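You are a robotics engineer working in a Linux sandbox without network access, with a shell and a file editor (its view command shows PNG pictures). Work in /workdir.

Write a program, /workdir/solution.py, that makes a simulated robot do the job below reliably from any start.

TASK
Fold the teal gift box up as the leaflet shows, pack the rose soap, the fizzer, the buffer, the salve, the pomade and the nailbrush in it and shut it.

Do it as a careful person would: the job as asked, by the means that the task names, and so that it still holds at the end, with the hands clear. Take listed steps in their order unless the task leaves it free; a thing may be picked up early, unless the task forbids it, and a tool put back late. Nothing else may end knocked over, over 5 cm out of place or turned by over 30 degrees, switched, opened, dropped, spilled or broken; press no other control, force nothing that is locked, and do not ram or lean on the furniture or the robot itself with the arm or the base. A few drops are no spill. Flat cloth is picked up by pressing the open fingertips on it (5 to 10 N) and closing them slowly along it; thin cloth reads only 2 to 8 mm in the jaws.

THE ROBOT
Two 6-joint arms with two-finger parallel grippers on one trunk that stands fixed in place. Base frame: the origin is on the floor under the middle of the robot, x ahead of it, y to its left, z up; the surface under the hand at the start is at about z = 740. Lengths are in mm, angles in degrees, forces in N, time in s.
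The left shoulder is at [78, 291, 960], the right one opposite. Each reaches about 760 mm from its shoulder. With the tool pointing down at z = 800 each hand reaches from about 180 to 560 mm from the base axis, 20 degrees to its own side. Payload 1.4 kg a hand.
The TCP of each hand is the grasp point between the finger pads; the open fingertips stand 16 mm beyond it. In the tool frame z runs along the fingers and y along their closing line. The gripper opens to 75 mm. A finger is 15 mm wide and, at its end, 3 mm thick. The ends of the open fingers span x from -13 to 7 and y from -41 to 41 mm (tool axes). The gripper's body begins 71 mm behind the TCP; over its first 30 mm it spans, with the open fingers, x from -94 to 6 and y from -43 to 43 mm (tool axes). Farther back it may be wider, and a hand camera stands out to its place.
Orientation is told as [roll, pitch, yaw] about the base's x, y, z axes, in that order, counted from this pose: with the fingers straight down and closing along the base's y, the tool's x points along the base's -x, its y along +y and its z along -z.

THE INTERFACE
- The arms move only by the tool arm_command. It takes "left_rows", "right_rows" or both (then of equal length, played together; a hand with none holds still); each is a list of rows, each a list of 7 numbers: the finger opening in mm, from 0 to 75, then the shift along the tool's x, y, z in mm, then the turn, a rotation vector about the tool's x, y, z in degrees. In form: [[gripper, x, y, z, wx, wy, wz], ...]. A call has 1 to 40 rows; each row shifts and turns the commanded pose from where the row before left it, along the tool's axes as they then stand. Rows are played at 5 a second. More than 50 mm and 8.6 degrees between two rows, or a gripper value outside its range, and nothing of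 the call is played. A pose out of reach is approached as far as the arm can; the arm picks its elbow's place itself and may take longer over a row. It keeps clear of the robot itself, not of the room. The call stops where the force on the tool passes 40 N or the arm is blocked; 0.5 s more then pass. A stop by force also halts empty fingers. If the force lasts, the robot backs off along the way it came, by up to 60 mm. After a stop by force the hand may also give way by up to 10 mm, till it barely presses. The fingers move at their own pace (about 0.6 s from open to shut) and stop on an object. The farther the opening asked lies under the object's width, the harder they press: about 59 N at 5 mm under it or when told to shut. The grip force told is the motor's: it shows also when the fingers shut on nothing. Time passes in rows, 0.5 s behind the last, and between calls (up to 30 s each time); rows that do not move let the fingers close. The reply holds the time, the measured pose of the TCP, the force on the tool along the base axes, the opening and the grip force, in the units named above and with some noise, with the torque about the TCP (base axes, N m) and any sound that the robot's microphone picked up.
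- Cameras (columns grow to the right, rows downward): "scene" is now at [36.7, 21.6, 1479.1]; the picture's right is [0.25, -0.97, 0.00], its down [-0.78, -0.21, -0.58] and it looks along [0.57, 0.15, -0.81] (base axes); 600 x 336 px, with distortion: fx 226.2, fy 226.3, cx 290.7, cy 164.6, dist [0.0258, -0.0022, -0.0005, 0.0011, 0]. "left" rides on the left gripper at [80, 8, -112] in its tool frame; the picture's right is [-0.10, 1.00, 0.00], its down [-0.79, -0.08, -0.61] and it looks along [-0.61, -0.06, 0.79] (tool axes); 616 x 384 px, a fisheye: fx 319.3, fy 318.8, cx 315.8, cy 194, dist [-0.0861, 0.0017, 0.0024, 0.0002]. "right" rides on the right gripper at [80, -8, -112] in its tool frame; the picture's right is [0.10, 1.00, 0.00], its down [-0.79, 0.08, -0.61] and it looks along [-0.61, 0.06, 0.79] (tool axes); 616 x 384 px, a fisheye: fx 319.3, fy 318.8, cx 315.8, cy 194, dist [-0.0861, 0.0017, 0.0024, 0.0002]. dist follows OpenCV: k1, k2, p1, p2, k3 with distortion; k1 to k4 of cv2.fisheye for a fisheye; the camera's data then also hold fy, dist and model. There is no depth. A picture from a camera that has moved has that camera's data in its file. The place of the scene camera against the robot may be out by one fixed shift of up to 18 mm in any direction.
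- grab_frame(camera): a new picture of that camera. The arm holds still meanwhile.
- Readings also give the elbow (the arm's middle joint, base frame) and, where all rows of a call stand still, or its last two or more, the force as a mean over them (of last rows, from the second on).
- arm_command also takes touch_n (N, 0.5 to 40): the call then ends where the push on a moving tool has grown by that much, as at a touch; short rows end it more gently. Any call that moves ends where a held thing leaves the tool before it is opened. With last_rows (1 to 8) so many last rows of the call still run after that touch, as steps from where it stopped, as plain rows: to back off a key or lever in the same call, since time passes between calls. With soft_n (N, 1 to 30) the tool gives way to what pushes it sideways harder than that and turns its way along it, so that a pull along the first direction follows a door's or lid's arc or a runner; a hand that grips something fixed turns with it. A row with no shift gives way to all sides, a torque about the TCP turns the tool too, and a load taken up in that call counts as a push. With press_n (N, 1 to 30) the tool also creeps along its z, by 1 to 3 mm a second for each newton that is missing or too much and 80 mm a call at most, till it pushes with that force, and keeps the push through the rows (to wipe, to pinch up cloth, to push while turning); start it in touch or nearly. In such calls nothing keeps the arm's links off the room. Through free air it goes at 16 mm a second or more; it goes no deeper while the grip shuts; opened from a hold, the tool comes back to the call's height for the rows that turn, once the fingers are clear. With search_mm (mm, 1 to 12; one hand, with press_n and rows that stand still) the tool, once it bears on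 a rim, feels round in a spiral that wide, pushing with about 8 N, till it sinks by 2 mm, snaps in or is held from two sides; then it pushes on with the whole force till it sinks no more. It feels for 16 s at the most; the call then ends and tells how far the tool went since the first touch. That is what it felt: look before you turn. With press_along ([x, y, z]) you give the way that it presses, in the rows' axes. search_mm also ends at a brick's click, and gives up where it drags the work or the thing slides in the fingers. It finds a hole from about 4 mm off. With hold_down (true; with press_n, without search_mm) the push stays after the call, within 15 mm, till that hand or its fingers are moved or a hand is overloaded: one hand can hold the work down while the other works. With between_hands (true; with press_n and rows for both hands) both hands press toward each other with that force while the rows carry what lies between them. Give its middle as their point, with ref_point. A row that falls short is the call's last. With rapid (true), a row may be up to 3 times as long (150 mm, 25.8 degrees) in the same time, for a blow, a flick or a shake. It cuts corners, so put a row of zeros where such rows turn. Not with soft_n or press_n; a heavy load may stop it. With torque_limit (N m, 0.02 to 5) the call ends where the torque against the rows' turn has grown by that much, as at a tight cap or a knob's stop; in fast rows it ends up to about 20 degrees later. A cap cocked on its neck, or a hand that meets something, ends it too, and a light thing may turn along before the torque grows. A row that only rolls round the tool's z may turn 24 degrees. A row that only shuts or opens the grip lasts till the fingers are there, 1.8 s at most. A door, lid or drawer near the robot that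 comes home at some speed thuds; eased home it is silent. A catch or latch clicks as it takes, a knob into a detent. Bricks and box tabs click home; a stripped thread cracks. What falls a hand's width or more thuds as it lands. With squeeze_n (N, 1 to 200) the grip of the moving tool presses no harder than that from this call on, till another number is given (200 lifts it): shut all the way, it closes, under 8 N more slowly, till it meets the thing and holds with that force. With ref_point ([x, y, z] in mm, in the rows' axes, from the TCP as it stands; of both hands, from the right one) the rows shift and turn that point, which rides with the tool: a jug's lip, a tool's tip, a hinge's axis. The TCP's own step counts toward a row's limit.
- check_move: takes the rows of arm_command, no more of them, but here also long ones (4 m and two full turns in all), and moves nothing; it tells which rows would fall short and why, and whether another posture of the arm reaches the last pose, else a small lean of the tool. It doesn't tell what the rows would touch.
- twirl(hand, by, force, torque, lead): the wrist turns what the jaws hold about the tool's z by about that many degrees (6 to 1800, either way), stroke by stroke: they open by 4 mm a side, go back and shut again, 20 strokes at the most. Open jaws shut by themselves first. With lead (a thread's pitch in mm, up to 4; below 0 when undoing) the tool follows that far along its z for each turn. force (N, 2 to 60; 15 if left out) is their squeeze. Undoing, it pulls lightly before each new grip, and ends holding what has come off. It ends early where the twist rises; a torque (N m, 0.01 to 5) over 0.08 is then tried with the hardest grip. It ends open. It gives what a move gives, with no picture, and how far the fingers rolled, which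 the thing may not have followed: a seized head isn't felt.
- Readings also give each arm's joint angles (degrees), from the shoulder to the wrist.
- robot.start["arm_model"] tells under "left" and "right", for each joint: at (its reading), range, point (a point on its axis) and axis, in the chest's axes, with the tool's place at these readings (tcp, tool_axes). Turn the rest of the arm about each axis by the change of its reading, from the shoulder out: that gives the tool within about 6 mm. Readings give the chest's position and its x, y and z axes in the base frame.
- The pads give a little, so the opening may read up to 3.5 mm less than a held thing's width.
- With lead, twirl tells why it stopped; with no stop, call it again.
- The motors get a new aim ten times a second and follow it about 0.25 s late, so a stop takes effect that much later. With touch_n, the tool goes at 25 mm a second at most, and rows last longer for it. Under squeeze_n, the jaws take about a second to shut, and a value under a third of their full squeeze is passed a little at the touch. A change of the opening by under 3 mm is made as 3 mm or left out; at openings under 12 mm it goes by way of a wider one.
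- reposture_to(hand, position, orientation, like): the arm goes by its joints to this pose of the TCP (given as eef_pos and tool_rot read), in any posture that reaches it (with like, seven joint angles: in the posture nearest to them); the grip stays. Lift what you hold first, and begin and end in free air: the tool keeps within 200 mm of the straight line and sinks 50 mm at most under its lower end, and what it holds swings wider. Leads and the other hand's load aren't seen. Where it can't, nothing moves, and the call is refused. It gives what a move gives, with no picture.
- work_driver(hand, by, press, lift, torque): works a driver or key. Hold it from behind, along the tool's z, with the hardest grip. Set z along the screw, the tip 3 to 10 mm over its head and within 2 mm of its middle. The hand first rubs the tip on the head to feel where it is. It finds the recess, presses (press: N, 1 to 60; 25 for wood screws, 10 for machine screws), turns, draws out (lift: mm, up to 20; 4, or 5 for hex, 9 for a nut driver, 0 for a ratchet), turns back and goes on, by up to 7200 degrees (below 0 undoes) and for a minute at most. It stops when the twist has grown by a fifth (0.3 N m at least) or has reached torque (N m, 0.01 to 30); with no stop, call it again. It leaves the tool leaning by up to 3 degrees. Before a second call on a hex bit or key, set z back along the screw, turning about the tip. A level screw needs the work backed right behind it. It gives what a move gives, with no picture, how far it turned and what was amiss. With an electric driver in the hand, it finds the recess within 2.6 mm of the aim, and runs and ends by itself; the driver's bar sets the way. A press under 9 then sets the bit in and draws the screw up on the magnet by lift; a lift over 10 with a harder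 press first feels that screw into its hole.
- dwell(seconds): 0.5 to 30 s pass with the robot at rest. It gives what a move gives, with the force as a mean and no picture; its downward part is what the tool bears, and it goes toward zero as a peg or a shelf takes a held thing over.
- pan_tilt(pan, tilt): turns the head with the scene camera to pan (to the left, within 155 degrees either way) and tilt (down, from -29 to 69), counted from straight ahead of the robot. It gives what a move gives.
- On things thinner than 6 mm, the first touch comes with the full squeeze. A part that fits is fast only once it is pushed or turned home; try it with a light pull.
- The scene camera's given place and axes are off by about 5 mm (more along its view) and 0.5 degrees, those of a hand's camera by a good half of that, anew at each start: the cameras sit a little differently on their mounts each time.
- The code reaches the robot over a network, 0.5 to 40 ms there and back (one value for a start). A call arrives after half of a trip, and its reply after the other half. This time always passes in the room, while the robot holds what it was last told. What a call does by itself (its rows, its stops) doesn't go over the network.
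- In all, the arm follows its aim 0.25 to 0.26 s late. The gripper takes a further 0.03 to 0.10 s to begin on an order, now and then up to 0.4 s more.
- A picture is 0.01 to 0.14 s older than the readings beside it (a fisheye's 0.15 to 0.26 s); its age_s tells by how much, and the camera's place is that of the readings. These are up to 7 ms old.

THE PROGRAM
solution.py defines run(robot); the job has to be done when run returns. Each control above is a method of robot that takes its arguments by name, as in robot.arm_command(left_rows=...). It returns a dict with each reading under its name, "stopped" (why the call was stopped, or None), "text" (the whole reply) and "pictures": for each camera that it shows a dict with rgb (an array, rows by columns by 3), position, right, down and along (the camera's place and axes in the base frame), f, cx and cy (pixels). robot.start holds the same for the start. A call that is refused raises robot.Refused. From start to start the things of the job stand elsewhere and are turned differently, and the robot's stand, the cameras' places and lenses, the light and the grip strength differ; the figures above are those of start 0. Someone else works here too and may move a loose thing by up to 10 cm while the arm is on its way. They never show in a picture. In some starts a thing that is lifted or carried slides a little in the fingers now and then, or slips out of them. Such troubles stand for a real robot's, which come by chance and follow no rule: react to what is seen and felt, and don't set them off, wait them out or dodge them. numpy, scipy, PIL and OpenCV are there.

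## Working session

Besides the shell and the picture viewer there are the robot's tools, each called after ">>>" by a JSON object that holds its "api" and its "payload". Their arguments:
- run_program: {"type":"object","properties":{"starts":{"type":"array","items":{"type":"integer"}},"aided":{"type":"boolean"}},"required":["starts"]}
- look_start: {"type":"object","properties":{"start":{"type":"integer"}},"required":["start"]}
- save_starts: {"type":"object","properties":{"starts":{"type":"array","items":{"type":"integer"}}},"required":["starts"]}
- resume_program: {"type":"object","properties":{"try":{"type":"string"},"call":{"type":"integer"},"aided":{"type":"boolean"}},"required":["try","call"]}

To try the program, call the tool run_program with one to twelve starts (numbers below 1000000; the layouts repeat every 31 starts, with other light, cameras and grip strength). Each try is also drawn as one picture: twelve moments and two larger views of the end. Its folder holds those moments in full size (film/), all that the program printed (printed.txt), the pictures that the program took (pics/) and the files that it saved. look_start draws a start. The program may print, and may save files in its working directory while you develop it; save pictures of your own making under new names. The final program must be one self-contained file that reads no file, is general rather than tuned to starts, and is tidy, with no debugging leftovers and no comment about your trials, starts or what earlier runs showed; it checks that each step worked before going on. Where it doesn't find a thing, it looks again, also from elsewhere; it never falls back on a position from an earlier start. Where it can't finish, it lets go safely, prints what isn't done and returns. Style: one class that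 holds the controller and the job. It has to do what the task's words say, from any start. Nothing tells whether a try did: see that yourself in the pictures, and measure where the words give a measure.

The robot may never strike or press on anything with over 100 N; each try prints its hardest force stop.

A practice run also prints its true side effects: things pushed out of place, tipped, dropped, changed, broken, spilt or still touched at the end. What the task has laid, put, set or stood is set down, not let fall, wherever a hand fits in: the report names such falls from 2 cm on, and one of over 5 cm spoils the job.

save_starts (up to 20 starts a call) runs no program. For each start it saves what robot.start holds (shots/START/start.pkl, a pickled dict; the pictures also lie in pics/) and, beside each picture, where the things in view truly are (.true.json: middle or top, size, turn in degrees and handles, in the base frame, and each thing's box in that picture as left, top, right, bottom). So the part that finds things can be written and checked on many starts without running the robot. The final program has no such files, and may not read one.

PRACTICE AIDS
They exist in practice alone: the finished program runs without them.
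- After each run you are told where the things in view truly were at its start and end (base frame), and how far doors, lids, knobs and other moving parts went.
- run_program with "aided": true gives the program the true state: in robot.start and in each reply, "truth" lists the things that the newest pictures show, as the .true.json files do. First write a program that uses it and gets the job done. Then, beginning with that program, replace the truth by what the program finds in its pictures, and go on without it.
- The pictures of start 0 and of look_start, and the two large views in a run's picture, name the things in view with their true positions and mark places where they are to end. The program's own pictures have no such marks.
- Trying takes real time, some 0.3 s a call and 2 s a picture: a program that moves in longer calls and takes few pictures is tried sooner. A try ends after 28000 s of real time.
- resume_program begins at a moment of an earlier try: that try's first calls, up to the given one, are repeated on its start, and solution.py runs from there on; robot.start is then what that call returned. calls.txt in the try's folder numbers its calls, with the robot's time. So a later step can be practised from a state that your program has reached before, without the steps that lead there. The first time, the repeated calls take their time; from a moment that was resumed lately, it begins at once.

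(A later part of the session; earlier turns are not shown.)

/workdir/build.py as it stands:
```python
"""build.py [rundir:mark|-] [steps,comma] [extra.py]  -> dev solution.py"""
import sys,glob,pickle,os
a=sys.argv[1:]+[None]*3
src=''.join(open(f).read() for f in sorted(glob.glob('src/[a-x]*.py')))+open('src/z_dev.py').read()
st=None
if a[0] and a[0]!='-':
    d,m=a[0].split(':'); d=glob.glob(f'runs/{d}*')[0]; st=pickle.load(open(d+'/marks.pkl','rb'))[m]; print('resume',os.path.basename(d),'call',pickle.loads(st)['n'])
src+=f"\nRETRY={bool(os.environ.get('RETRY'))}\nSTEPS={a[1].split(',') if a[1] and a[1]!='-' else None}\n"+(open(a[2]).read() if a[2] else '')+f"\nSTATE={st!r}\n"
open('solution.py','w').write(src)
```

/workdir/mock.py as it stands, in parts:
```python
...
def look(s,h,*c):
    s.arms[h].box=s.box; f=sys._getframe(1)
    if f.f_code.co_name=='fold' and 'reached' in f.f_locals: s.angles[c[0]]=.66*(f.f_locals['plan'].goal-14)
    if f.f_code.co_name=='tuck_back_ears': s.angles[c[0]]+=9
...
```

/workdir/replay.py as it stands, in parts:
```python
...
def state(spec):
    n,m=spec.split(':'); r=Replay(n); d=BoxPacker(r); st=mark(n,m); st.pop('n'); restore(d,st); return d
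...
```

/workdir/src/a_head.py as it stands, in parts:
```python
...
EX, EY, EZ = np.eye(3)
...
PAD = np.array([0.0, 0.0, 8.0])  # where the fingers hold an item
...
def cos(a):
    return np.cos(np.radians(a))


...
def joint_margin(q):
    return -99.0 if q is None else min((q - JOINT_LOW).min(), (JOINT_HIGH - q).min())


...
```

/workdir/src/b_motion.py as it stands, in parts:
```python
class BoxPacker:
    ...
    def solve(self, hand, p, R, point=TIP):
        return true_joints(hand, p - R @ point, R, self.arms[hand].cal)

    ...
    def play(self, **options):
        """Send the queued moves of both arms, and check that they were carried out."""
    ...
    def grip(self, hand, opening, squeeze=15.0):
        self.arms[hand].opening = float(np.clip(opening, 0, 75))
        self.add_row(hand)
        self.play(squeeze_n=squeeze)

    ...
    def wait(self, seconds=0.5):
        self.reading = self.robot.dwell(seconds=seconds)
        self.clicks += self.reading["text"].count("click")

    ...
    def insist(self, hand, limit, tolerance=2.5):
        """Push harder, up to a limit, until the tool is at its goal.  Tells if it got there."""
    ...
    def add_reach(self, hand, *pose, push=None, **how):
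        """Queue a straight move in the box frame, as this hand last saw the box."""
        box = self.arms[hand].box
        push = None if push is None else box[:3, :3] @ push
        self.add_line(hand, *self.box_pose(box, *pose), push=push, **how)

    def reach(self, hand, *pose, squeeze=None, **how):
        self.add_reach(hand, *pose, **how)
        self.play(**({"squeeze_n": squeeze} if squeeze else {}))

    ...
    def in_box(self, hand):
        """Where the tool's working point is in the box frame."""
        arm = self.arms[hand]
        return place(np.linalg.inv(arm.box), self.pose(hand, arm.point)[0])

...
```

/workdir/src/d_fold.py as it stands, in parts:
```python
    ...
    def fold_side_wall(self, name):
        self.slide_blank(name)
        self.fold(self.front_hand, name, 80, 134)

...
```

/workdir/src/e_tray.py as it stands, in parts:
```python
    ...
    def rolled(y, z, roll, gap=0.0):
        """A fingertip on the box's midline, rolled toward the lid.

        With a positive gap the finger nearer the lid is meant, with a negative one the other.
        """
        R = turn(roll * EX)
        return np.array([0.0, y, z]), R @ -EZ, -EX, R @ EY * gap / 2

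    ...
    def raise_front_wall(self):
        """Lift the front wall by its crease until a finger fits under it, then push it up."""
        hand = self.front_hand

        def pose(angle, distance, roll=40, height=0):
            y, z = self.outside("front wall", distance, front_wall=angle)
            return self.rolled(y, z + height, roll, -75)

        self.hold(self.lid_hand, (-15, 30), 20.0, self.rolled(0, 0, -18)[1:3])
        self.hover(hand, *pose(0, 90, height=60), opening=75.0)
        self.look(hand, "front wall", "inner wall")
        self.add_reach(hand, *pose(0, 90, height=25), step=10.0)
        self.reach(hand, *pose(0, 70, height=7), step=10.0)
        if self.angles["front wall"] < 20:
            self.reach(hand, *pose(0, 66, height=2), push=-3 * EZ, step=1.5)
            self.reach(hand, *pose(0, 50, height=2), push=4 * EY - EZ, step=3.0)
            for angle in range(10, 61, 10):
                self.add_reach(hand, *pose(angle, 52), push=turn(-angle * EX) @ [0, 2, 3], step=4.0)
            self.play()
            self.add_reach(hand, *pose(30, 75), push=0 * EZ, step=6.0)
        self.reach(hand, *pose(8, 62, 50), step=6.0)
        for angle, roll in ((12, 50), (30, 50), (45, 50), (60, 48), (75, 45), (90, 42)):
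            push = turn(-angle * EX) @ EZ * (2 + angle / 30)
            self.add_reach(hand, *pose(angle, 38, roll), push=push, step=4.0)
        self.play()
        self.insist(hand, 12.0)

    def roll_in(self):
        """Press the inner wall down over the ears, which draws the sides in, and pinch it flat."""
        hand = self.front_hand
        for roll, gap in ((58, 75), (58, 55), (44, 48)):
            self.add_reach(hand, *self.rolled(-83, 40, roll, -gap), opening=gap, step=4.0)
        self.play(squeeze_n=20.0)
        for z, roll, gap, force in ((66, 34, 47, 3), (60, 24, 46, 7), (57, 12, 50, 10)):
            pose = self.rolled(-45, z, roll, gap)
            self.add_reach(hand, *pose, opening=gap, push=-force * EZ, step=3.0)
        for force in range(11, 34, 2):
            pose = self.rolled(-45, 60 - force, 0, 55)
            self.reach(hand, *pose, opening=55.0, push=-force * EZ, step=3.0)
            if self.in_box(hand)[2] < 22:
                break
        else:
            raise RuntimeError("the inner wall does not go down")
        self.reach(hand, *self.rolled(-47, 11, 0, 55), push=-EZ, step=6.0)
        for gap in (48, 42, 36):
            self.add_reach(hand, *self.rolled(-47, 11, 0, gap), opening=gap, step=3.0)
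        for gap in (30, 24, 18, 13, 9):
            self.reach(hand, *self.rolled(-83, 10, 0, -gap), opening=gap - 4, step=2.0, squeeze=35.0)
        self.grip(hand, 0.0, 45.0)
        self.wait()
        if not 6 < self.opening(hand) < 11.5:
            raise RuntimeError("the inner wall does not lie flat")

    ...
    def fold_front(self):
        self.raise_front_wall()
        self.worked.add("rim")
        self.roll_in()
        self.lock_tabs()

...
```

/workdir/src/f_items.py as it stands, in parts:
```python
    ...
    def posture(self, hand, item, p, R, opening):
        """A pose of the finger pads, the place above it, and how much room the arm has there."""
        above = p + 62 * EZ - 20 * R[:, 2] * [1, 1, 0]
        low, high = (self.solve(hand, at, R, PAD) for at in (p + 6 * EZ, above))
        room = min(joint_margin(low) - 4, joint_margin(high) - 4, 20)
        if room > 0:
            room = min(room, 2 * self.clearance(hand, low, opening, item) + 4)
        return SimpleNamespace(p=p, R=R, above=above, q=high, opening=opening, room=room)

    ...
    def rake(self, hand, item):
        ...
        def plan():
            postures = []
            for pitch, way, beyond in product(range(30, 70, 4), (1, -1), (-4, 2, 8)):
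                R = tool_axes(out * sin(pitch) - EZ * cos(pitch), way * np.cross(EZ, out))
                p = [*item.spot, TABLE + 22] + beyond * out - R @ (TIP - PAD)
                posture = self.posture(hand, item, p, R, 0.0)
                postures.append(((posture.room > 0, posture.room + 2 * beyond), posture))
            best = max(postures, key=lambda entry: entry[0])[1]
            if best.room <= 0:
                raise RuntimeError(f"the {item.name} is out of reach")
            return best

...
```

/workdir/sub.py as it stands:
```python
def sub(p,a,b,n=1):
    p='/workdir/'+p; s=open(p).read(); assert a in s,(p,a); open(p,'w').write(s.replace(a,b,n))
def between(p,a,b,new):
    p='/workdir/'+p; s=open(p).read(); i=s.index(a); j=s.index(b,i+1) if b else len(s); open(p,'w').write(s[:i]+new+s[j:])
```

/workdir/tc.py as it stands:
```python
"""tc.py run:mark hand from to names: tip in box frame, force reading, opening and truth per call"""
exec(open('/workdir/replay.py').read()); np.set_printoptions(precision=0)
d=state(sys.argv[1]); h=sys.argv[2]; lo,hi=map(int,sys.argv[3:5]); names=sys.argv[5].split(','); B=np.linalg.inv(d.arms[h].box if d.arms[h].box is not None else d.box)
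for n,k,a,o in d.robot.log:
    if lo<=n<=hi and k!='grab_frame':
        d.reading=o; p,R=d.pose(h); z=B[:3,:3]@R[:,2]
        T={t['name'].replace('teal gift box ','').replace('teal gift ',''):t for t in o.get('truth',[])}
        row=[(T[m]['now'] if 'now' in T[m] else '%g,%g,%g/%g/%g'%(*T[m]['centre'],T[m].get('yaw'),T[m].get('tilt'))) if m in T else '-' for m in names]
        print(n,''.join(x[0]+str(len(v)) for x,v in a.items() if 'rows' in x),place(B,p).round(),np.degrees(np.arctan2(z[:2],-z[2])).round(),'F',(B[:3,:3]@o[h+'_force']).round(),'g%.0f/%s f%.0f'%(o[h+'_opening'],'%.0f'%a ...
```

```bash
cd /workdir && python3 - <<'E'
from sub import *
f='src/e_tray.py'
sub(f,'self.look(hand, "front wall", "inner wall")','self.look(hand, "front wall")')
sub(f,'''        self.play()
        self.insist(hand, 12.0)
''','''        self.play()
''')
sub(f,'''            self.add_reach(hand, *self.rolled(-83, 40, roll, -gap), opening=gap, step=4.0)
''','''            pose = self.rolled(-84, 40, roll, -gap)
            self.add_reach(hand, *pose, opening=gap, push=3.5 * EY, step=4.0)
''')
f='src/f_items.py'
sub(f,'''((posture.room > 0, posture.room + 2 * beyond), posture)''','''((min(posture.room, 4), posture.room + 2 * beyond), posture)''')
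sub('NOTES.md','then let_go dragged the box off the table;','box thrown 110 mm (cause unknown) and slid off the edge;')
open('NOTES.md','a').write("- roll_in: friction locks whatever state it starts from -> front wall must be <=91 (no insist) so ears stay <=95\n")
E
grep -n "cannot reach" runs/076_start9/printed.txt | cut -c1-250; RETRY=1 python3 build.py 076_start31:front front
```

```text
9: MISHAP 182 the left hand cannot reach [('rake', 1708), ('touch_down', 1894), ('touch_down', 1642), ('add_line', 696)]
12: MISHAP 199 the left hand cannot reach [('rake', 1708), ('touch_down', 1894), ('touch_down', 1642), ('add_line', 696)]
15: MISHAP 216 the left hand cannot reach [('rake', 1708), ('touch_down', 1894), ('touch_down', 1642), ('add_line', 696)]
37:mishaps [(182, 'the left hand cannot reach'), (199, 'the left hand cannot reach'), (216, 'the left hand cannot reach'), (626, 'stopped in row 2 (right hand): the force'), (645, 'the box cannot be found'), (660, 'the box cannot be found'), (675, 't
resume 076_start31 call 501
```

```bash
cd /workdir && python3 - <<'E'
from sub import *
f='src/f_items.py'
sub(f,'''((min(posture.room, 4), posture.room + 2 * beyond), posture)''','''((posture.room > 0, posture.room + 2 * beyond), posture)''')
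sub(f,'''        low, high = (self.solve(hand, at, R, PAD) for at in (p + 6 * EZ, above))
        room = min(joint_margin(low) - 4, joint_margin(high) - 4, 20)
''','''        deep, low, high = (self.solve(hand, at, R, PAD) for at in (p - 4 * EZ, p + 6 * EZ, above))
        room = min(joint_margin(deep), joint_margin(low) - 4, joint_margin(high) - 4, 20)
''')
E
RETRY=1 python3 build.py 076_start31:front front
```

```text
resume 076_start31 call 501
```

>>> {"api": "resume_program", "payload": {"try": "076_start31", "call": 501, "aided": true}}

```text
start 31: the program ran to its end; ended at 1209 s after 84 calls; force stops 2, the hardest at 43 N; side effects: none; picture: runs/077_start31/film.png
truly, at the start (base frame, mm): teal gift box middle [359.0, 27.0, 741.0], turned -3.0 degrees; rose soap middle [613.0, -288.0, 750.0], turned -164.0 degrees; teal gift box inside top [359.0, 28.0, 743.0], turned -3.0 degrees; fizzer middle [375.0, -283.0, 750.0], turned 110.0 degrees; buffer middle [538.0, 491.0, 750.0], turned -153.0 degrees; salve middle [450.0, -396.0, 749.0], turned -7.0 degrees; pomade middle [365.0, 473.0, 749.0], turned -169.0 degrees; nailbrush middle [549.0, 362.0, 750.0], turned -120.0 degrees; teal gift box lid flap middle [375.0, 330.0, 741.0], turned to 0.0 degrees (shut 90.0, open 0.0); teal gift box left lid wing middle [260.0, 243.0, 741.0], turned to 0.0 degrees (shut 90.0, open 0.0); teal gift box lid middle [370.0, 234.0, 741.0], turned to 0.0 degrees (shut 90.0, open 0.0); teal gift box inner wall middle [351.0, -135.0, 741.0], turned to -0.0 degrees (shut 90.0, open 0.0); teal gift box wall top middle [352.0, -107.0, 741.0], turned to -0.0 degrees (shut 90.0, open 0.0); teal gift box left back ear middle [244.0, 139.0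, 741.0], turned to 0.0 degrees (shut 90.0, open 0.0); teal gift box right lid wing middle [481.0, 231.0, 741.0], turned to 0.0 degrees (shut 90.0, open 0.0); teal gift box front wall middle [354.0, -79.0, 741.0], turned to -0.0 degrees (shut 90.0, open 0.0)
truly, at the end (base frame, mm): teal gift box middle [369.0, 0.0, 741.0], turned -1.0 degrees; rose soap middle [530.0, -264.0, 750.0], turned -180.0 degrees; teal gift box inside top [369.0, 2.0, 743.0], turned -1.0 degrees; fizzer middle [375.0, -283.0, 750.0], turned 110.0 degrees; buffer middle [476.0, 398.0, 750.0], turned -179.0 degrees; salve middle [450.0, -396.0, 749.0], turned -7.0 degrees; pomade middle [365.0, 473.0, 749.0], turned -169.0 degrees; nailbrush middle [491.0, 474.0, 750.0], turned -150.0 degrees; teal gift box lid flap middle [377.0, 304.0, 742.0], turned to 0.1 degrees (shut 90.0, open 0.0); teal gift box left lid wing middle [264.0, 213.0, 742.0], turned to 0.1 degrees (shut 90.0, open 0.0); teal gift box lid middle [375.0, 207.0, 741.0], turned to 0.0 degrees (shut 90.0, open 0.0)
truly, parts that move: teal gift box lid flap turns from 90 (shut) to 0 (open) degrees: 0 at the start, 0 to 0.1 on the way, 0.1 at the end; teal gift box left lid wing turns from 90 (shut) to 0 (open) degrees: 0 at the start, 0 to 0.1 on the way, 0.1 at the end; teal gift box lid turns from 90 (shut) to 0 (open) degrees: 0 at the start, 0 to 5.9 on the way, 0 at the end; teal gift box inner wall turns from 90 (shut) to 0 (open) degrees: -0 at the start, -0 to 111.2 on the way, 57.5 at the end; teal gift box wall top turns from 90 (shut) to 0 (open) degrees: -0 at the start, -0.4 to 14.4 on the way, 4.1 at the end; teal gift box left back ear turns from 90 (shut) to 0 (open) degrees: 0 at the start, -4.2 to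 147.6 on the way, 81.3 at the end; teal gift box right lid wing turns from 90 (shut) to 0 (open) degrees: 0 at the start, 0 to 0.1 on the way, 0.1 at the end; teal gift box front wall turns from 90 (shut) to 0 (open) degrees: -0 at the start, -1.7 to 95 on the way, 54.4 at the end
4 50 54 e 3 1 -3 F 0 1 5 g0/0 f17 
 F371,-6/-1@541q0.73 . 542 hold l at -18 33 77 e -3 3 -1 F -0 -2 -2 g0/0 f17 inner wall=58 near front ear=81 front wall=54
 look 544 l q0.51 

 MISHAP 544 the box is not where it was [('raise_front_wall', 1296), ('hold', 1051), ('look', 1869), ('look', 963)]
 . 545 let_go r at -105 -516 254 e 1 0 -2 F -0 0 1 g55/55 f0 
 . 546 let_go r at -109 -512 283 e 2 -0 -1 F -0 0 1 g55/55 f0 
 . 547 let_go l at -18 33 76 e -3 3 -2 F -1 -1 -2 g0/0 f18 
 . 548 let_go l at -18 43 105 e -0 1 -0 F 0 1 3 g0/0 f18 
 F371,-6/-1@553q0.73 . 554 hold l at -17 33 77 e -2 3 -1 F -0 -2 -3 g0/0 f17 
 look 556 l q0.51 

 MISHAP 556 the box is not where it was [('raise_front_wall', 1296), ('hold', 1051), ('look', 1869), ('look', 963)]
 . 557 let_go r at -105 -515 254 e 1 0 -2 F 0 -0 -1 g55/55 f0 
 . 558 let_go r at -108 -513 283 e 1 0 -1 F -0 -0 1 g55/55 f0 
 . 559 let_go l at -17 33 77 e -2 3 -1 F -0 -2 -3 g0/0 f17 
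 . 560 let_go l at -17 43 104 e 0 1 -1 F 0 1 4 g0/0 f18 
 F371,-6/-1@565q0.71 . 566 hold l at -15 31 78 e -0 1 -0 F -1 -1 -2 g0/0 f18 
 look 568 l q0.51 

 MISHAP 568 the box is not where it was [('raise_front_wall', 1296), ('hold', 1051), ('look', 1869), ('look', 963)]
 . 569 let_go r at -105 -517 257 e 1 -1 1 F 0 -0 -2 g55/55 f0 
 . 570 let_go r at -108 -513 287 e 2 -0 1 F -0 0 1 g55/55 f0 
 . 571 let_go l at -16 31 76 e -0 1 -2 F -1 -1 -2 g0/0 f17 
 . 572 let_go l at -16 42 105 e 0 1 0 F 0 1 3 g0/0 f18 
 F371,-6/-1@577q0.72 . 578 hold l at -16 32 78 e -1 2 0 F -1 -2 -3 g0/0 f17 
 look 580 l q0.51 

 MISHAP 580 the box is not where it was [('raise_front_wall', 1296), ('hold', 1051), ('look', 1869), ('look', 963)]
 . 581 let_go r at -105 -516 256 e 1 -0 1 F 0 -0 -2 g55/55 f0 
 . 582 let_go r at -108 -513 286 e 1 -0 -0 F -0 0 3 g55/55 f0 
 . 583 let_go l at -17 32 76 e -2 2 -1 F -1 -1 -2 g0/0 f17 
 . 584 let_go l at -18 43 105 e -1 1 -0 F 0 1 4 g0/0 f18 

FAILED 585 RuntimeError('the box is not where it was') [('attempt', 1804), ('fold_front', 1370), ('raise_front_wall', 1296), ('hold', 1051), ('look', 1869), ('look', 963)]
mishaps [(528, 'stopped in row 2 (right hand): the force'), (544, 'the box is not where it was'), (556, 'the box is not where it was'), (568, 'the box is not where it was'), (580, 'the box is not where it was')]
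last {'box': array([369.,  -1.,  -1.,   0.]), 'near back ear': 81, 'near wall': 74, 'far back ear': 77, 'far wall': 76, 'near front ear': 81, 'far front ear': 87, 'inner wall': 58, 'front wall': 54, 'rim': 4}
```

```bash
cd /workdir && python3 tc.py 077_start31:508 right 515 532 "front wall,wall top,inner wall,left side,right side,left front ear,right front ear,box" 2>&1 | tail -40; grep -A16 " 516 " runs/077_start31/printed.txt | cut -c1-90
```

```text
515 r12 [  -1. -115.   35.] [-0. 50.] F [-0.  0.  1.] g75/75 f0 22.8 1.0 56.9 72.8 - 81.0 77.4 373,-1,741/-1/0
516 r22 [ -3. -53.  60.] [-1. 42.] F [-2. -6. -2.] g75/75 f0 88.8 0.9 55.6 71.6 - 92.3 90.8 373,-1,741/-1/0
517 r19 [  1. -62.  57.] [-1. 45.] F [ 2. -5. -2.] g47/48 f2 94.2 2.1 61.6 72.3 - 103.5 104.5 373,-1,741/-1/0
518 r30 [  1. -69.  61.] [-0.  1.] F [-2. -5. 17.] g55/55 f0 95.0 6.9 73.6 75.8 - 109.9 110.0 373,-1,741/-1/0
519 r2 [  1. -69.  60.] [-0.  1.] F [ 1. -2. 20.] g55/55 f0 94.9 7.3 75.1 76.4 - 110.4 110.4 373,-1,741/-1/0
520 r2 [  0. -69.  59.] [-0.  1.] F [-3. -3. 24.] g55/55 f0 94.9 8.1 76.1 77.0 - 111.1 111.1 373,-1,741/-1/0
521 r2 [ -1. -69.  56.] [-0.  1.] F [ 0. -2. 27.] g55/55 f0 94.7 9.6 77.1 78.0 - 111.7 111.7 373,-1,741/-1/0
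522 r2 [ -0. -69.  55.] [-0.  1.] F [-1. -4. 29.] g55/55 f0 94.5 10.8 77.8 78.7 - 111.9 111.9 373,-1,741/-1/0
523 r2 [ -3. -71.  51.] [-1.  0.] F [ 1. -3. 30.] g55/55 f0 94.3 11.7 78.2 79.2 - 112.1 112.1 373,-1,741/-1/0
524 r2 [ -3. -71.  50.] [-1.  0.] F [-2. -4. 32.] g55/55 f0 94.1 12.4 78.7 79.8 - 112.2 112.1 373,-1,741/-1/0
525 r2 [ -3. -72.  49.] [-1.  0.] F [-0. -4. 34.] g55/55 f0 93.8 13.3 79.4 80.4 - 112.2 112.2 373,-1,741/-1/0
526 r2 [ -3. -72.  48.] [-1. -0.] F [-0. -3. 36.] g55/55 f0 93.5 13.9 80.5 81.2 - 112.2 112.1 373,-1,741/-1/0
527 r2 [ -3. -72.  47.] [-1. -0.] F [-1. -4. 38.] g55/55 f0 93.2 14.4 81.7 82.0 - 112.0 112.0 373,-1,741/-1/0
528 r2 [ -5. -71.  55.] [-2.  1.] F [2. 0. 2.] g55/55 f0 91.0 7.9 89.0 81.1 - 105.7 95.1 369,-1,741/-1/0
529 r1 [ -5. -71.  54.] [-2.  1.] F [1. 0. 3.] g55/55 f0 90.9 7.9 89.1 81.1 - 105.5 92.7 369,-1,741/-1/0
530 r4 [ -4. -76.  77.] [-2. -1.] F [-3. -2. -0.] g55/55 f0 81.2 4.1 74.0 73.5 - 86.6 87.2 369,0,741/-1/0
531 l1 [ -4. -76.  77.] [-2. -1.] F [-0. -2. -0.] g55/ f0 81.1 4.1 74.0 73.4 - 86.6 87.1 369,0,741/-1/0
532 l7 [ -4. -76.  77.] [-2. -1.] F [-0. -1. -2.] g55/ f0 80.8 4.1 74.3 - - 86.5 87.0 369,0,742/-1/0
 . 516 raise_front_wall r at -4 -86 34 e -4 -3 -5 F 0 5 0 g75/75 f0 front wall=89 near fro
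 . 517 roll_in r at 0 -83 39 e 0 1 -1 F -0 4 -1 g47/48 f2 rim=2 inner wall=62 front wall=9
 . 518 roll_in r at -0 -44 63 e -0 1 14 F -0 1 -19 g55/55 f0 rim=7 inner wall=74 far front
 . 519 roll_in r at -1 -45 61 e -0 1 14 F -0 1 -22 g55/55 f0 inner wall=75
 . 520 roll_in r at -1 -44 60 e -1 1 15 F -0 2 -25 g55/55 f0 
 . 521 roll_in r at -2 -45 58 e -2 0 15 F -0 1 -27 g55/55 f0 rim=10 inner wall=77 far fron
 . 522 roll_in r at -2 -44 57 e -2 1 16 F -0 2 -29 g55/55 f0 
 . 523 roll_in r at -5 -46 53 e -4 -1 14 F -0 1 -30 g55/55 f0 rim=12
 . 524 roll_in r at -5 -46 52 e -4 -1 15 F -0 1 -33 g55/55 f0 inner wall=79 near wall=80
 . 525 roll_in r at -5 -46 51 e -5 -1 16 F -0 2 -36 g55/55 f0 rim=13
 . 526 roll_in r at -5 -47 50 e -5 -2 17 F -0 2 -38 g55/55 f0 inner wall=80 near wall=81
 . 527 roll_in r at -6 -47 49 e -5 -1 18 F -0 2 -40 g55/55 f0 
  !! 528 stops so far: 2, the hardest at 43 N | stopped in row 2 (right hand): the force o
 . 528 roll_in r at -5 -74 54 e 0 0 0 F 0 0 -0 g55/55 f0 box=369,-1,y-1,t0 rim=8 inner wal

 MISHAP 528 stopped in row 2 (right hand): the force on the tool passed its limit at 43 N 
 . 529 let_go r at -5 -75 54 e 1 -0 -0 F -0 0 0 g55/55 f0 far front ear=93
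```

```bash
cd /workdir && cat vl.py; cat ev.py; python3 - <<'E'
exec(open('/workdir/replay.py').read())
d=state('077_start31:542'); print({k:round(v) for k,v in d.angles.items()})
E
```

```text
"""vl.py run call[,call..] [scale]: redo looks offline and draw them"""
from replay import *
run_=sys.argv[1]; ims=[]
M=pickle.load(open(rundir(run_)+'/marks.pkl','rb'))
for c in sys.argv[2].split(','):
    c,*ch=c.split(':'); c=int(c); ch=[x.replace('_',' ') for x in ch]
    r=Replay(run_); d=BoxPacker(r); st=pickle.loads(M[str(c-2)]); st.pop('n'); restore(d,st)
    v=view_at(d,r,c); r.seek(c-1)
    try: d.look(v.camera,*ch)
    except RuntimeError as e: print(e)
    print(c,'q%.2f'%d.fit.quality,{k:round(a) for k,a in d.fit.angles.items() if abs(a)>2})
    ims.append(draw(v,d.fit.box,d.fit.angles,sc=float(sys.argv[3]) if len(sys.argv)>3 else 1.2))
tile(ims,min(2,len(ims)))
"""ev.py run...: redo all looks offline, compare with truth"""
from replay import *
def truth_at(log,c):
    T={}
    for n,k,a,o in log:
        if n>c: break
        for t in o.get('truth',[]):
            m=t['name'][14:]; m=TRUE.get(m,m).replace('left','near').replace('right','far')
            if 'now' in t: T[m]=t['now']
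    return T
if __name__=='__main__':
  for run_ in sys.argv[1:]:
    M=pickle.load(open(rundir(run_)+'/marks.pkl','rb')); r=Replay(run_); out=[]; last={}
    for k in M:
        if not k.isdigit(): continue
        c=int(k)+2; d=BoxPacker(r); st=pickle.loads(M[k]); st.pop('n'); restore(d,st); T=truth_at(r.log,c)
        ch=[n for n in T if abs(T[n]-last.get(n,0))>3 or abs(T[n]-d.angles[n])>10]; last=T
        r.seek(c-1); cam=r.log[r.i][2]['camera']
        try: d.look(cam,*ch)
        except RuntimeError as e: pass
        out.append('%d q%.2f z%.1f'%(c,d.fit.quality,d.fit.box[2,3]-740)+''.join(' %.0f(%.0f)'%(d.fit.angles[n],T[n]) for n in ch))
    print(run_,' | '.join(out))
{'front wall': 47, 'rim': 53, 'inner wall': 56, 'back wall': 0, 'lid': 0, 'flap': 0, 'near wall': 73, 'near front ear': 80, 'near back ear': 79, 'near wing': 0, 'far wall': 78, 'far front ear': 77, 'far back ear': 77, 'far wing': 0}
```

```bash
cd /workdir && python3 - <<'E'
from sub import *
f='src/e_tray.py'
between(f,'''            pose = self.rolled(-84, 40, roll, -gap)''','''        else:
            raise RuntimeError("the inner wall does not go down")''','''            pose = self.rolled(-87, 40, roll, -gap)
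            self.add_reach(hand, *pose, opening=gap, push=3 * EY, step=4.0)
        self.play(squeeze_n=20.0)
        for z, roll, gap, force in ((66, 34, 47, 3), (60, 24, 46, 7), (57, 12, 50, 10)):
            pose = self.rolled(-48, z, roll, gap)
            self.add_reach(hand, *pose, opening=gap, push=-force * EZ, step=3.0)
        for force in np.minimum(np.arange(10.0, 25.0, 0.5), 18):
            pose = self.rolled(-48, 58 - force, 0, 55)
            self.reach(hand, *pose, opening=55.0, push=-force * EZ, step=3.0)
            self.wait(1.5)
            if self.in_box(hand)[2] < 22:
                break
''')
sub(f,'''        self.worked.add("rim")
''','''        self.angles["front wall"] = 56.0
''')
sub('src/d_fold.py','name, 80, 134)','name, 84, 143)')
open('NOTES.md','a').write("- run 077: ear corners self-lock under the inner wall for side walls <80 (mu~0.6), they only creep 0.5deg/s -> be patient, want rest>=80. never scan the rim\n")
E
cat sub.py; sed -n '/def roll_in/,/def lock_tabs/p' src/e_tray.py; RETRY=1 python3 build.py 076_start31:front front
```

```text
def sub(p,a,b,n=1):
    p='/workdir/'+p; s=open(p).read(); assert a in s,(p,a); open(p,'w').write(s.replace(a,b,n))
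def between(p,a,b,new):
    p='/workdir/'+p; s=open(p).read(); i=s.index(a); j=s.index(b,i+1) if b else len(s); open(p,'w').write(s[:i]+new+s[j:])
    def roll_in(self):
        """Press the inner wall down over the ears, which draws the sides in, and pinch it flat."""
        hand = self.front_hand
        for roll, gap in ((58, 75), (58, 55), (44, 48)):
            pose = self.rolled(-87, 40, roll, -gap)
            self.add_reach(hand, *pose, opening=gap, push=3 * EY, step=4.0)
        self.play(squeeze_n=20.0)
        for z, roll, gap, force in ((66, 34, 47, 3), (60, 24, 46, 7), (57, 12, 50, 10)):
            pose = self.rolled(-48, z, roll, gap)
            self.add_reach(hand, *pose, opening=gap, push=-force * EZ, step=3.0)
        for force in np.minimum(np.arange(10.0, 25.0, 0.5), 18):
            pose = self.rolled(-48, 58 - force, 0, 55)
            self.reach(hand, *pose, opening=55.0, push=-force * EZ, step=3.0)
            self.wait(1.5)
            if self.in_box(hand)[2] < 22:
                break
        else:
            raise RuntimeError("the inner wall does not go down")
        self.reach(hand, *self.rolled(-47, 11, 0, 55), push=-EZ, step=6.0)
        for gap in (48, 42, 36):
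            self.add_reach(hand, *self.rolled(-47, 11, 0, gap), opening=gap, step=3.0)
        for gap in (30, 24, 18, 13, 9):
            self.reach(hand, *self.rolled(-83, 10, 0, -gap), opening=gap - 4, step=2.0, squeeze=35.0)
        self.grip(hand, 0.0, 45.0)
        self.wait()
        if not 6 < self.opening(hand) < 11.5:
            raise RuntimeError("the inner wall does not lie flat")

    def lock_tabs(self):
resume 076_start31 call 501
```

>>> {"api": "resume_program", "payload": {"try": "076_start31", "call": 501, "aided": true}}

```text
start 31: the program ran to its end; ended at 1354 s after 145 calls; force stops 0; side effects: none; picture: runs/078_start31/film.png
truly, at the start (base frame, mm): teal gift box middle [359.0, 27.0, 741.0], turned -3.0 degrees; rose soap middle [613.0, -288.0, 750.0], turned -164.0 degrees; teal gift box inside top [359.0, 28.0, 743.0], turned -3.0 degrees; fizzer middle [375.0, -283.0, 750.0], turned 110.0 degrees; buffer middle [538.0, 491.0, 750.0], turned -153.0 degrees; salve middle [450.0, -396.0, 749.0], turned -7.0 degrees; pomade middle [365.0, 473.0, 749.0], turned -169.0 degrees; nailbrush middle [549.0, 362.0, 750.0], turned -120.0 degrees; teal gift box lid flap middle [375.0, 330.0, 741.0], turned to 0.0 degrees (shut 90.0, open 0.0); teal gift box left lid wing middle [260.0, 243.0, 741.0], turned to 0.0 degrees (shut 90.0, open 0.0); teal gift box lid middle [370.0, 234.0, 741.0], turned to 0.0 degrees (shut 90.0, open 0.0); teal gift box inner wall middle [351.0, -135.0, 741.0], turned to -0.0 degrees (shut 90.0, open 0.0); teal gift box wall top middle [352.0, -107.0, 741.0], turned to -0.0 degrees (shut 90.0, open 0.0); teal gift box left back ear middle [244.0, 139.0, 741.0], turned to 0.0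 degrees (shut 90.0, open 0.0); teal gift box right lid wing middle [481.0, 231.0, 741.0], turned to 0.0 degrees (shut 90.0, open 0.0); teal gift box front wall middle [354.0, -79.0, 741.0], turned to -0.0 degrees (shut 90.0, open 0.0)
truly, at the end (base frame, mm): teal gift box middle [385.0, 81.0, 742.0], turned 6.0 degrees; rose soap middle [530.0, -264.0, 750.0], turned -180.0 degrees; teal gift box inside top [385.0, 83.0, 743.0], turned 6.0 degrees; fizzer middle [375.0, -283.0, 750.0], turned 110.0 degrees; buffer middle [476.0, 398.0, 750.0], turned -179.0 degrees; salve middle [450.0, -396.0, 749.0], turned -7.0 degrees; pomade middle [365.0, 473.0, 749.0], turned -169.0 degrees; nailbrush middle [491.0, 474.0, 750.0], turned -150.0 degrees; teal gift box lid flap middle [356.0, 384.0, 742.0], turned to 0.1 degrees (shut 90.0, open 0.0); teal gift box left lid wing middle [254.0, 280.0, 742.0], turned to 0.1 degrees (shut 90.0, open 0.0); teal gift box lid middle [365.0, 288.0, 741.0], turned to 0.0 degrees (shut 90.0, open 0.0); teal gift box right lid wing middle [475.0, 302.0, 742.0], turned to 0.1 degrees (shut 90.0, open 0.0); teal gift box left back ear middle [298.0, 156.0, 774.0], turned to 80.9 degrees (shut 90.0, open 0.0); teal gift box back wall middle [375.0, 187.0, 742.0], turned to -0.0 degrees (shut 90.0, open 0.0)
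truly, parts that move: teal gift box lid flap turns from 90 (shut) to 0 (open) degrees: 0 at the start, 0 to 0.1 on the way, 0.1 at the end; teal gift box left lid wing turns from 90 (shut) to 0 (open) degrees: 0 at the start, 0 to 0.1 on the way, 0.1 at the end; teal gift box lid turns from 90 (shut) to 0 (open) degrees: 0 at the start, 0 to 0 on the way, 0 at the end; teal gift box inner wall turns from 90 (shut) to 0 (open) degrees: -0 at the start, -0 to 87 on the way, 28.6 at the end; teal gift box wall top turns from 90 (shut) to 0 (open) degrees: -0 at the start, -4.3 to 1.7 on the way, -0.5 at the end; teal gift box left back ear turns from 90 (shut) to 0 (open) degrees: 0 at the start, 0 to 81.3 on the way, 80.9 at the end; teal gift box right lid wing turns from 90 (shut) to 0 (open) degrees: 0 at the start, 0 to 0.1 on the way, 0.1 at the end; teal gift box front wall turns from 90 (shut) to 0 (open) degrees: -0 at the start, -0 to 98.3 on the way, 61.5 at the end
1 g75/75 f0 
 look 621 r q0.60 front wall~54(55) 
 . 622 raise_front_wall r at -1 -154 6 e -1 -2 -1 F -0 1 -3 g75/75 f0 rim=1 inner wall=40 front wall=43
 . 623 raise_front_wall r at -0 -145 7 e -0 -2 -2 F 0 0 0 g75/75 f0 
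 . 624 raise_front_wall r at 0 -82 42 e 0 2 2 F -1 5 -2 g75/75 f0 inner wall=39 front wall=95 far front ear=105 near front ear=104
 . 625 roll_in r at -1 -82 52 e -1 5 12 F 0 4 -4 g52/48 f16 inner wall=40 rim=-2 front wall=92 near front ear=95 far front ear=95
 . 626 roll_in r at -3 -64 16 e -3 -16 -32 F -1 -0 -0 g55/55 f0 front wall=53 rim=2 near front ear=81 far front ear=78
 . 628 roll_in r at -3 -65 10 e -3 -18 -1 F -1 3 -3 g55/55 f1 front wall=51 inner wall=43
 . 629 roll_in r at -3 -111 21 e -3 -28 11 F -0 4 -6 g27/26 f3 front wall=64 rim=-1 inner wall=30 far front ear=79
 . 630 roll_in r at -3 -109 22 e -3 -26 12 F -0 4 -5 g22/20 f2 front wall=66 inner wall=28
 . 631 roll_in r at -2 -102 25 e -2 -19 15 F -0 3 -6 g13/14 f2 front wall=75 inner wall=20 near front ear=83 far front ear=84
 . 632 roll_in r at -1 -96 26 e -1 -13 16 F 0 2 -6 g8/9 f3 front wall=81 inner wall=13 near front ear=86 far front ear=86
L . 634 roll_in r at -1 -88 27 e -1 -5 17 F 0 1 -6 g5/5 f1 front wall=89 inner wall=11 box=382,55,y4,t0 rim=-3 near front ear=89 far front ear=89
 . 635 grip r at -1 -88 27 e -1 -5 17 F 0 1 -6 g2/0 f46 front wall=90

 MISHAP 636 the inner wall does not lie flat [('fold_front', 1373), ('roll_in', 1340)]
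 . 637 let_go r at -1 -88 27 e -1 -5 17 F 0 1 -5 g2/0 f46 
 . 638 grip r at -0 -88 26 e -0 -5 16 F 0 1 -5 g16/16 f1 rim=-1 front wall=83 inner wall=17 near front ear=87 far front ear=87
 . 639 let_go r at -2 -88 53 e -1 -5 -5 F 1 -0 5 g16/16 f0 inner wall=27 front wall=79 near front ear=85 far front ear=86
 . 640 let_go l at -19 33 2 e -4 3 -1 F -0 -2 -2 g0/0 f17 
 . 641 let_go l at -19 49 53 e 0 -0 -2 F 1 2 6 g0/0 f17 box=381,72,y4,t0 inner wall=29 front wall=62 near front ear=81 far front ear=78

FAILED 646 RuntimeError('the inner wall does not lie flat') [('attempt', 1805), ('fold_front', 1373), ('roll_in', 1340)]
mishaps [(532, 'the inner wall does not lie flat'), (568, 'the inner wall does not lie flat'), (589, 'the box is not where it was'), (605, 'the box is not where it was'), (636, 'the inner wall does not lie flat')]
last {'box': array([385.,  81.,   6.,   0.]), 'near back ear': 81, 'near wall': 70, 'far back ear': 77, 'far wall': 72, 'near front ear': 81, 'far front ear': 78, 'inner wall': 29, 'front wall': 62, 'rim': -1}
```

```bash
cd /workdir && python3 tc.py 078_start31:508 right 515 533 "front wall,wall top,inner wall,left side,left front ear,right front ear,box" 2>&1 | tail -40; grep -A6 " 516 " runs/078_start31/printed.txt | cut -c1-70
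```

```text
515 r12 [  -0. -115.   35.] [-0. 50.] F [-1.  1.  1.] g75/75 f0 24.0 1.1 56.9 72.8 81.0 77.7 373,-1,741/-1/0
516 r22 [ -2. -53.  60.] [-1. 42.] F [ 3. -5. -4.] g75/75 f0 88.9 0.9 55.5 71.6 92.6 91.1 373,-1,741/-1/0
517 r19 [ -1. -69.  51.] [-1. 44.] F [-0. -5. -2.] g55/48 f17 73.2 1.7 87.0 71.3 87.6 84.6 373,-1,741/-1/0
518 r30 [ -3. -89.  20.] [-1. -5.] F [-4. -4.  1.] g55/55 f0 52.2 1.2 57.4 73.1 81.3 77.7 373,-1,741/-1/0
519  [ -3. -89.  20.] [-1. -5.] F [-4. -4.  1.] g55/ f0 52.2 1.2 57.4 73.1 81.3 77.7 373,-1,741/-1/0
520 r7 [ -4. -88.  14.] [-1. -4.] F [-1. -3.  6.] g55/55 f2 51.7 1.0 58.3 73.1 81.3 77.7 373,-1,741/-1/0
521 r8 [  -4. -102.   23.] [-1. -8.] F [ 1. -1.  1.] g23/26 f2 61.9 0.1 44.4 73.1 81.2 80.1 372,-3,742/0/0
522 l2r2 [ -3. -94.  21.] [-1. -6.] F [-0. -4.  9.] g27/26 f5 61.9 0.2 45.8 73.1 81.2 79.8 373,0,741/0/0
523 r2 [ -3. -98.  25.] [-1. -7.] F [-1.  0.  1.] g18/20 f4 67.9 -1.3 31.6 72.8 81.6 81.8 372,-3,742/0/0
524 l2r2 [ -2. -94.  24.] [-0. -6.] F [ 0. -3. 10.] g20/20 f5 68.5 -1.9 33.2 72.7 81.8 82.0 372,-2,741/0/0
525 r2 [ -2. -92.  26.] [-0. -5.] F [ 2. -2.  8.] g15/14 f5 73.1 -3.1 23.1 72.2 83.4 83.6 372,-2,741/0/0
526 r2 [ -3. -89.  29.] [-0. -4.] F [4. 3. 1.] g11/9 f2 75.4 0.8 31.7 71.5 84.1 84.4 371,1,742/0/0
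527 l2r2 [ -2. -87.  29.] [-0. -3.] F [ 1.  0. -1.] g12/9 f2 77.0 -0.6 26.2 71.2 85.3 84.9 371,2,742/0/0
528 l4r4 [ -1. -84.  27.] [-0. -2.] F [0. 0. 9.] g9/9 f3 79.3 -0.7 27.6 71.1 85.5 85.8 371,3,741/0/0
529 r1 [ -1. -80.  29.] [ 0. -1.] F [-0. -0. -1.] g3/5 f41 90.2 -4.2 10.4 71.0 89.7 89.7 372,0,742/0/0
530 l2r2 [  1. -83.  28.] [ 0. -1.] F [2. 1. 9.] g6/5 f2 84.4 -1.6 17.3 71.0 87.5 87.6 372,2,741/0/0
531 r1 [  1. -79.  28.] [ 0. -0.] F [ 1.  2. 10.] g2/0 f42 89.9 -4.3 9.6 71.0 89.6 89.6 372,2,741/0/0
532  [  1. -79.  28.] [ 0. -0.] F [2. 0. 9.] g2/ f43 89.9 -4.3 9.6 71.0 89.6 89.6 372,2,741/0/0
533 r1 [  1. -79.  28.] [ 0. -0.] F [0. 0. 9.] g2/0 f42 89.9 -4.3 9.6 71.0 89.6 89.6 372,2,741/0/0
 . 516 raise_front_wall r at -3 -86 34 e -3 -3 -5 F 0 5 1 g75/75 f0 fr
 . 517 roll_in r at -2 -91 34 e -2 -4 -6 F -0 4 -1 g55/48 f17 inner wa
 . 518 roll_in r at -5 -65 19 e -4 -17 -29 F -0 1 -1 g55/55 f0 front w
 . 520 roll_in r at -4 -64 12 e -4 -17 1 F -1 4 -5 g55/55 f2 
L . 522 roll_in r at -3 -113 23 e -3 -30 13 F -1 4 -8 g27/26 f5 box=37
L . 524 roll_in r at -3 -109 25 e -3 -26 15 F -0 4 -8 g20/20 f5 box=37
 . 525 roll_in r at -3 -105 27 e -3 -22 17 F -0 3 -8 g15/14 f5 rim=-3 
```

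```bash
cd /workdir && python3 - <<'E'
from sub import *
f='src/e_tray.py'
between(f,'''        for roll, gap in ((58, 75), (58, 55), (44, 48)):''','''        self.reach(hand, *self.rolled(-47, 11, 0, 55)''','''        for roll, gap in ((66, 75), (66, 62), (66, 49), (46, 48)):
            pose = self.rolled(-84, 41, roll, -gap)
            self.add_reach(hand, *pose, opening=gap, push=3.7 * EY, step=4.0)
        self.play(squeeze_n=20.0)
        for z, roll, gap, force in ((66, 34, 47, 3), (60, 24, 46, 7), (57, 12, 50, 10)):
            pose = self.rolled(-46, z, roll, gap)
            self.reach(hand, *pose, opening=gap, push=-force * EZ, step=3.0)
            self.wait()
        for force in np.minimum(np.arange(10.0, 25.0, 0.5), 18):
            pose = self.rolled(-46, 58 - force, 0, 55)
            self.reach(hand, *pose, opening=55.0, push=-force * EZ, step=3.0)
            self.wait(1.5)
            _, y, z = self.in_box(hand)
            if z < 22:
                break
        if z >= 22 or y < -60:
            raise RuntimeError("the inner wall does not go down")
''')
E
RETRY= python3 build.py 076_start31:front front
```

```text
resume 076_start31 call 501
```

>>> {"api": "resume_program", "payload": {"try": "076_start31", "call": 501, "aided": true}}

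```text
start 31: the program ran to its end; ended at 1133 s after 50 calls; force stops 0; side effects: gift is still touched; gift roll is still touched; gift inner is still touched; picture: runs/079_start31/film.png
truly, at the start (base frame, mm): teal gift box middle [359.0, 27.0, 741.0], turned -3.0 degrees; rose soap middle [613.0, -288.0, 750.0], turned -164.0 degrees; teal gift box inside top [359.0, 28.0, 743.0], turned -3.0 degrees; fizzer middle [375.0, -283.0, 750.0], turned 110.0 degrees; buffer middle [538.0, 491.0, 750.0], turned -153.0 degrees; salve middle [450.0, -396.0, 749.0], turned -7.0 degrees; pomade middle [365.0, 473.0, 749.0], turned -169.0 degrees; nailbrush middle [549.0, 362.0, 750.0], turned -120.0 degrees; teal gift box lid flap middle [375.0, 330.0, 741.0], turned to 0.0 degrees (shut 90.0, open 0.0); teal gift box left lid wing middle [260.0, 243.0, 741.0], turned to 0.0 degrees (shut 90.0, open 0.0); teal gift box lid middle [370.0, 234.0, 741.0], turned to 0.0 degrees (shut 90.0, open 0.0); teal gift box inner wall middle [351.0, -135.0, 741.0], turned to -0.0 degrees (shut 90.0, open 0.0); teal gift box wall top middle [352.0, -107.0, 741.0], turned to -0.0 degrees (shut 90.0, open 0.0); teal gift box left back ear middle [244.0, 139.0, 741.0], turned to 0.0 degrees (shut 90.0, open 0.0); teal gift box right lid wing middle [481.0, 231.0, 741.0], turned to 0.0 degrees (shut 90.0, open 0.0); teal gift box front wall middle [354.0, -79.0, 741.0], turned to -0.0 degrees (shut 90.0, open 0.0)
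truly, at the end (base frame, mm): teal gift box middle [373.0, -1.0, 741.0], turned -1.0 degrees; rose soap middle [530.0, -264.0, 750.0], turned -180.0 degrees; teal gift box inside top [373.0, 1.0, 743.0], turned -1.0 degrees; fizzer middle [375.0, -283.0, 750.0], turned 110.0 degrees; buffer middle [476.0, 398.0, 750.0], turned -179.0 degrees; salve middle [450.0, -396.0, 749.0], turned -7.0 degrees; nailbrush middle [491.0, 474.0, 750.0], turned -150.0 degrees; teal gift box front wall middle [372.0, -89.0, 765.0], turned to 73.9 degrees (shut 90.0, open 0.0); teal gift box wall top middle [372.0, -97.0, 792.0], turned to 2.8 degrees (shut 90.0, open 0.0); teal gift box inner wall middle [372.0, -77.0, 809.0], turned to 69.6 degrees (shut 90.0, open 0.0); teal gift box back wall middle [375.0, 105.0, 741.0], turned to 0.0 degrees (shut 90.0, open 0.0); teal gift box left front ear middle [296.0, -81.0, 774.0], turned to 83.8 degrees (shut 90.0, open 0.0); teal gift box right front ear middle [446.0, -83.0, 772.0], turned to 84.8 degrees (shut 90.0, open 0.0); teal gift box left back ear middle [296.0, 83.0, 773.0], turned to 81.3 degrees (shut 90.0, open 0.0); teal gift box left side middle [269.0, 1.0, 765.0], turned to 72.4 degrees (shut 90.0, open 0.0); teal gift box right back ear middle [451.0, 82.0, 772.0], turned to 77.0 degrees (shut 90.0, open 0.0)
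truly, parts that move: teal gift box lid flap turns from 90 (shut) to 0 (open) degrees: 0 at the start, 0 to 0.1 on the way, 0.1 at the end; teal gift box left lid wing turns from 90 (shut) to 0 (open) degrees: 0 at the start, 0 to 0.1 on the way, 0.1 at the end; teal gift box lid turns from 90 (shut) to 0 (open) degrees: 0 at the start, 0 to 0 on the way, 0 at the end; teal gift box inner wall turns from 90 (shut) to 0 (open) degrees: -0 at the start, -0 to 125.2 on the way, 69.6 at the end; teal gift box wall top turns from 90 (shut) to 0 (open) degrees: -0 at the start, -0 to 15 on the way, 2.8 at the end; teal gift box left back ear turns from 90 (shut) to 0 (open) degrees: 0 at the start, 0 to 81.3 on the way, 81.3 at the end; teal gift box right lid wing turns from 90 (shut) to 0 (open) degrees: 0 at the start, 0 to 0 on the way, 0 at the end; teal gift box front wall turns from 90 (shut) to 0 (open) degrees: -0 at the start, -0 to 94.7 on the way, 73.9 at the end
83 41 e 1 1 0 F -0 4 -1 g47/48 f1 inner wall=57 front wall=94 far front ear=104 near front ear=102
 . 518 roll_in r at 1 -46 68 e 1 0 2 F 0 1 -5 g47/47 f1 rim=4 inner wall=67 far front ear=106 near front ear=105
 . 520 roll_in r at 0 -45 66 e 1 1 6 F -0 2 -12 g47/46 f2 inner wall=70 far front ear=107 near front ear=107 near wall=74
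 . 522 roll_in r at 0 -44 63 e 0 2 6 F -1 1 -15 g50/50 f1 inner wall=74 rim=6 far front ear=108 near front ear=108
 . 524 roll_in r at 0 -44 60 e 0 2 12 F -0 1 -18 g55/55 f0 inner wall=78 near wall=76 rim=7
 . 526 roll_in r at 0 -44 58 e 0 2 10 F -0 1 -18 g55/55 f0 inner wall=81 far front ear=110 near front ear=110 near wall=78
 . 528 roll_in r at 0 -44 57 e 0 2 10 F -0 1 -18 g55/55 f0 inner wall=83
 . 530 roll_in r at 0 -45 55 e 0 1 9 F -0 1 -18 g55/55 f0 rim=9 inner wall=84 near wall=80
 . 532 roll_in r at -0 -45 54 e 0 1 8 F -0 1 -19 g55/55 f0 inner wall=87 near wall=82
 . 534 roll_in r at -0 -46 52 e -0 -0 7 F -0 1 -19 g55/55 f0 inner wall=89 front wall=92
 . 536 roll_in r at 0 -47 50 e 0 -1 6 F -0 1 -19 g55/55 f0 inner wall=92 far front ear=108 near front ear=108 near wall=84 rim=10
 . 538 roll_in r at -0 -48 49 e -0 -2 5 F -0 1 -20 g55/55 f0 inner wall=95 far front ear=106 near front ear=106
 . 540 roll_in r at -0 -48 48 e -0 -2 4 F -0 1 -19 g55/55 f0 inner wall=98 front wall=91 near wall=86 near front ear=105
 . 542 roll_in r at -1 -49 9 e -0 -3 -34 F -0 -2 -4 g55/55 f1 inner wall=110 rim=6 far front ear=90 near front ear=90 front wall=84 near wall=85
 . 544 roll_in r at -2 -49 6 e -2 -2 -5 F -0 0 -1 g55/55 f0 front wall=70 rim=2 inner wall=72 near front ear=83 far front ear=84 near wall=73
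 . 545 roll_in r at -2 -92 8 e -2 -9 -1 F 0 1 -3 g36/26 f35 front wall=80 inner wall=65 near front ear=86 far front ear=87
 . 546 roll_in r at -2 -90 8 e -2 -7 -2 F 1 1 -1 g36/20 f35 
 . 547 roll_in r at -2 -88 8 e -2 -5 -2 F 1 1 -1 g36/14 f34 front wall=78
 . 548 roll_in r at -2 -87 8 e -2 -4 -2 F 1 1 -1 g36/9 f34 front wall=76 inner wall=68 near front ear=85
 . 549 roll_in r at -2 -87 7 e -2 -4 -3 F 1 1 -0 g36/5 f34 front wall=74 inner wall=70 far front ear=85
 . 550 grip r at -2 -87 7 e -2 -4 -3 F 1 1 -0 g36/0 f34 

FAILED 551 RuntimeError('the inner wall does not lie flat') [('fold_front', 1375), ('roll_in', 1342)]
mishaps []
last {'box': array([373.,  -1.,  -1.,   0.]), 'near back ear': 81, 'near wall': 73, 'far back ear': 77, 'far wall': 76, 'near front ear': 85, 'far front ear': 85, 'inner wall': 70, 'front wall': 74, 'rim': 2}
```

```bash
cd /workdir && python3 - <<'E'
from sub import *
f='src/e_tray.py'
between(f,'''        for z, roll, gap, force in ((66, 34, 47, 3)''','''        self.grip(hand, 0.0, 45.0)''','''        z = 72.0
        for force in np.minimum(np.arange(3.0, 40.0), 19):
            y = np.interp(z, [34, 46, 58, 72], [-60, -55, -47, -46])
            roll = np.interp(z, [42, 58, 72], [0, 16, 34])
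            gap = min(47.0, (y + 90) / cos(roll))
            pose = self.rolled(y, max(z - 5, 48), roll, gap)
            self.reach(hand, *pose, opening=gap, push=-force * EZ, step=3.0)
            self.wait(1.0)
            _, y, z = self.in_box(hand)
            if z < 33:
                break
        if z >= 33 or y < -68:
            raise RuntimeError("the inner wall does not go down")
        self.reach(hand, *self.rolled(-58, 11, 0, 31), opening=31.0, push=-EZ, step=4.0)
        for gap in (24, 18, 13, 9):
            pose = self.rolled(-83, 10, 0, -gap)
            self.reach(hand, *pose, opening=gap - 4, step=2.0, squeeze=35.0)
''')
E
RETRY= python3 build.py 076_start31:front front
```

```text
resume 076_start31 call 501
```

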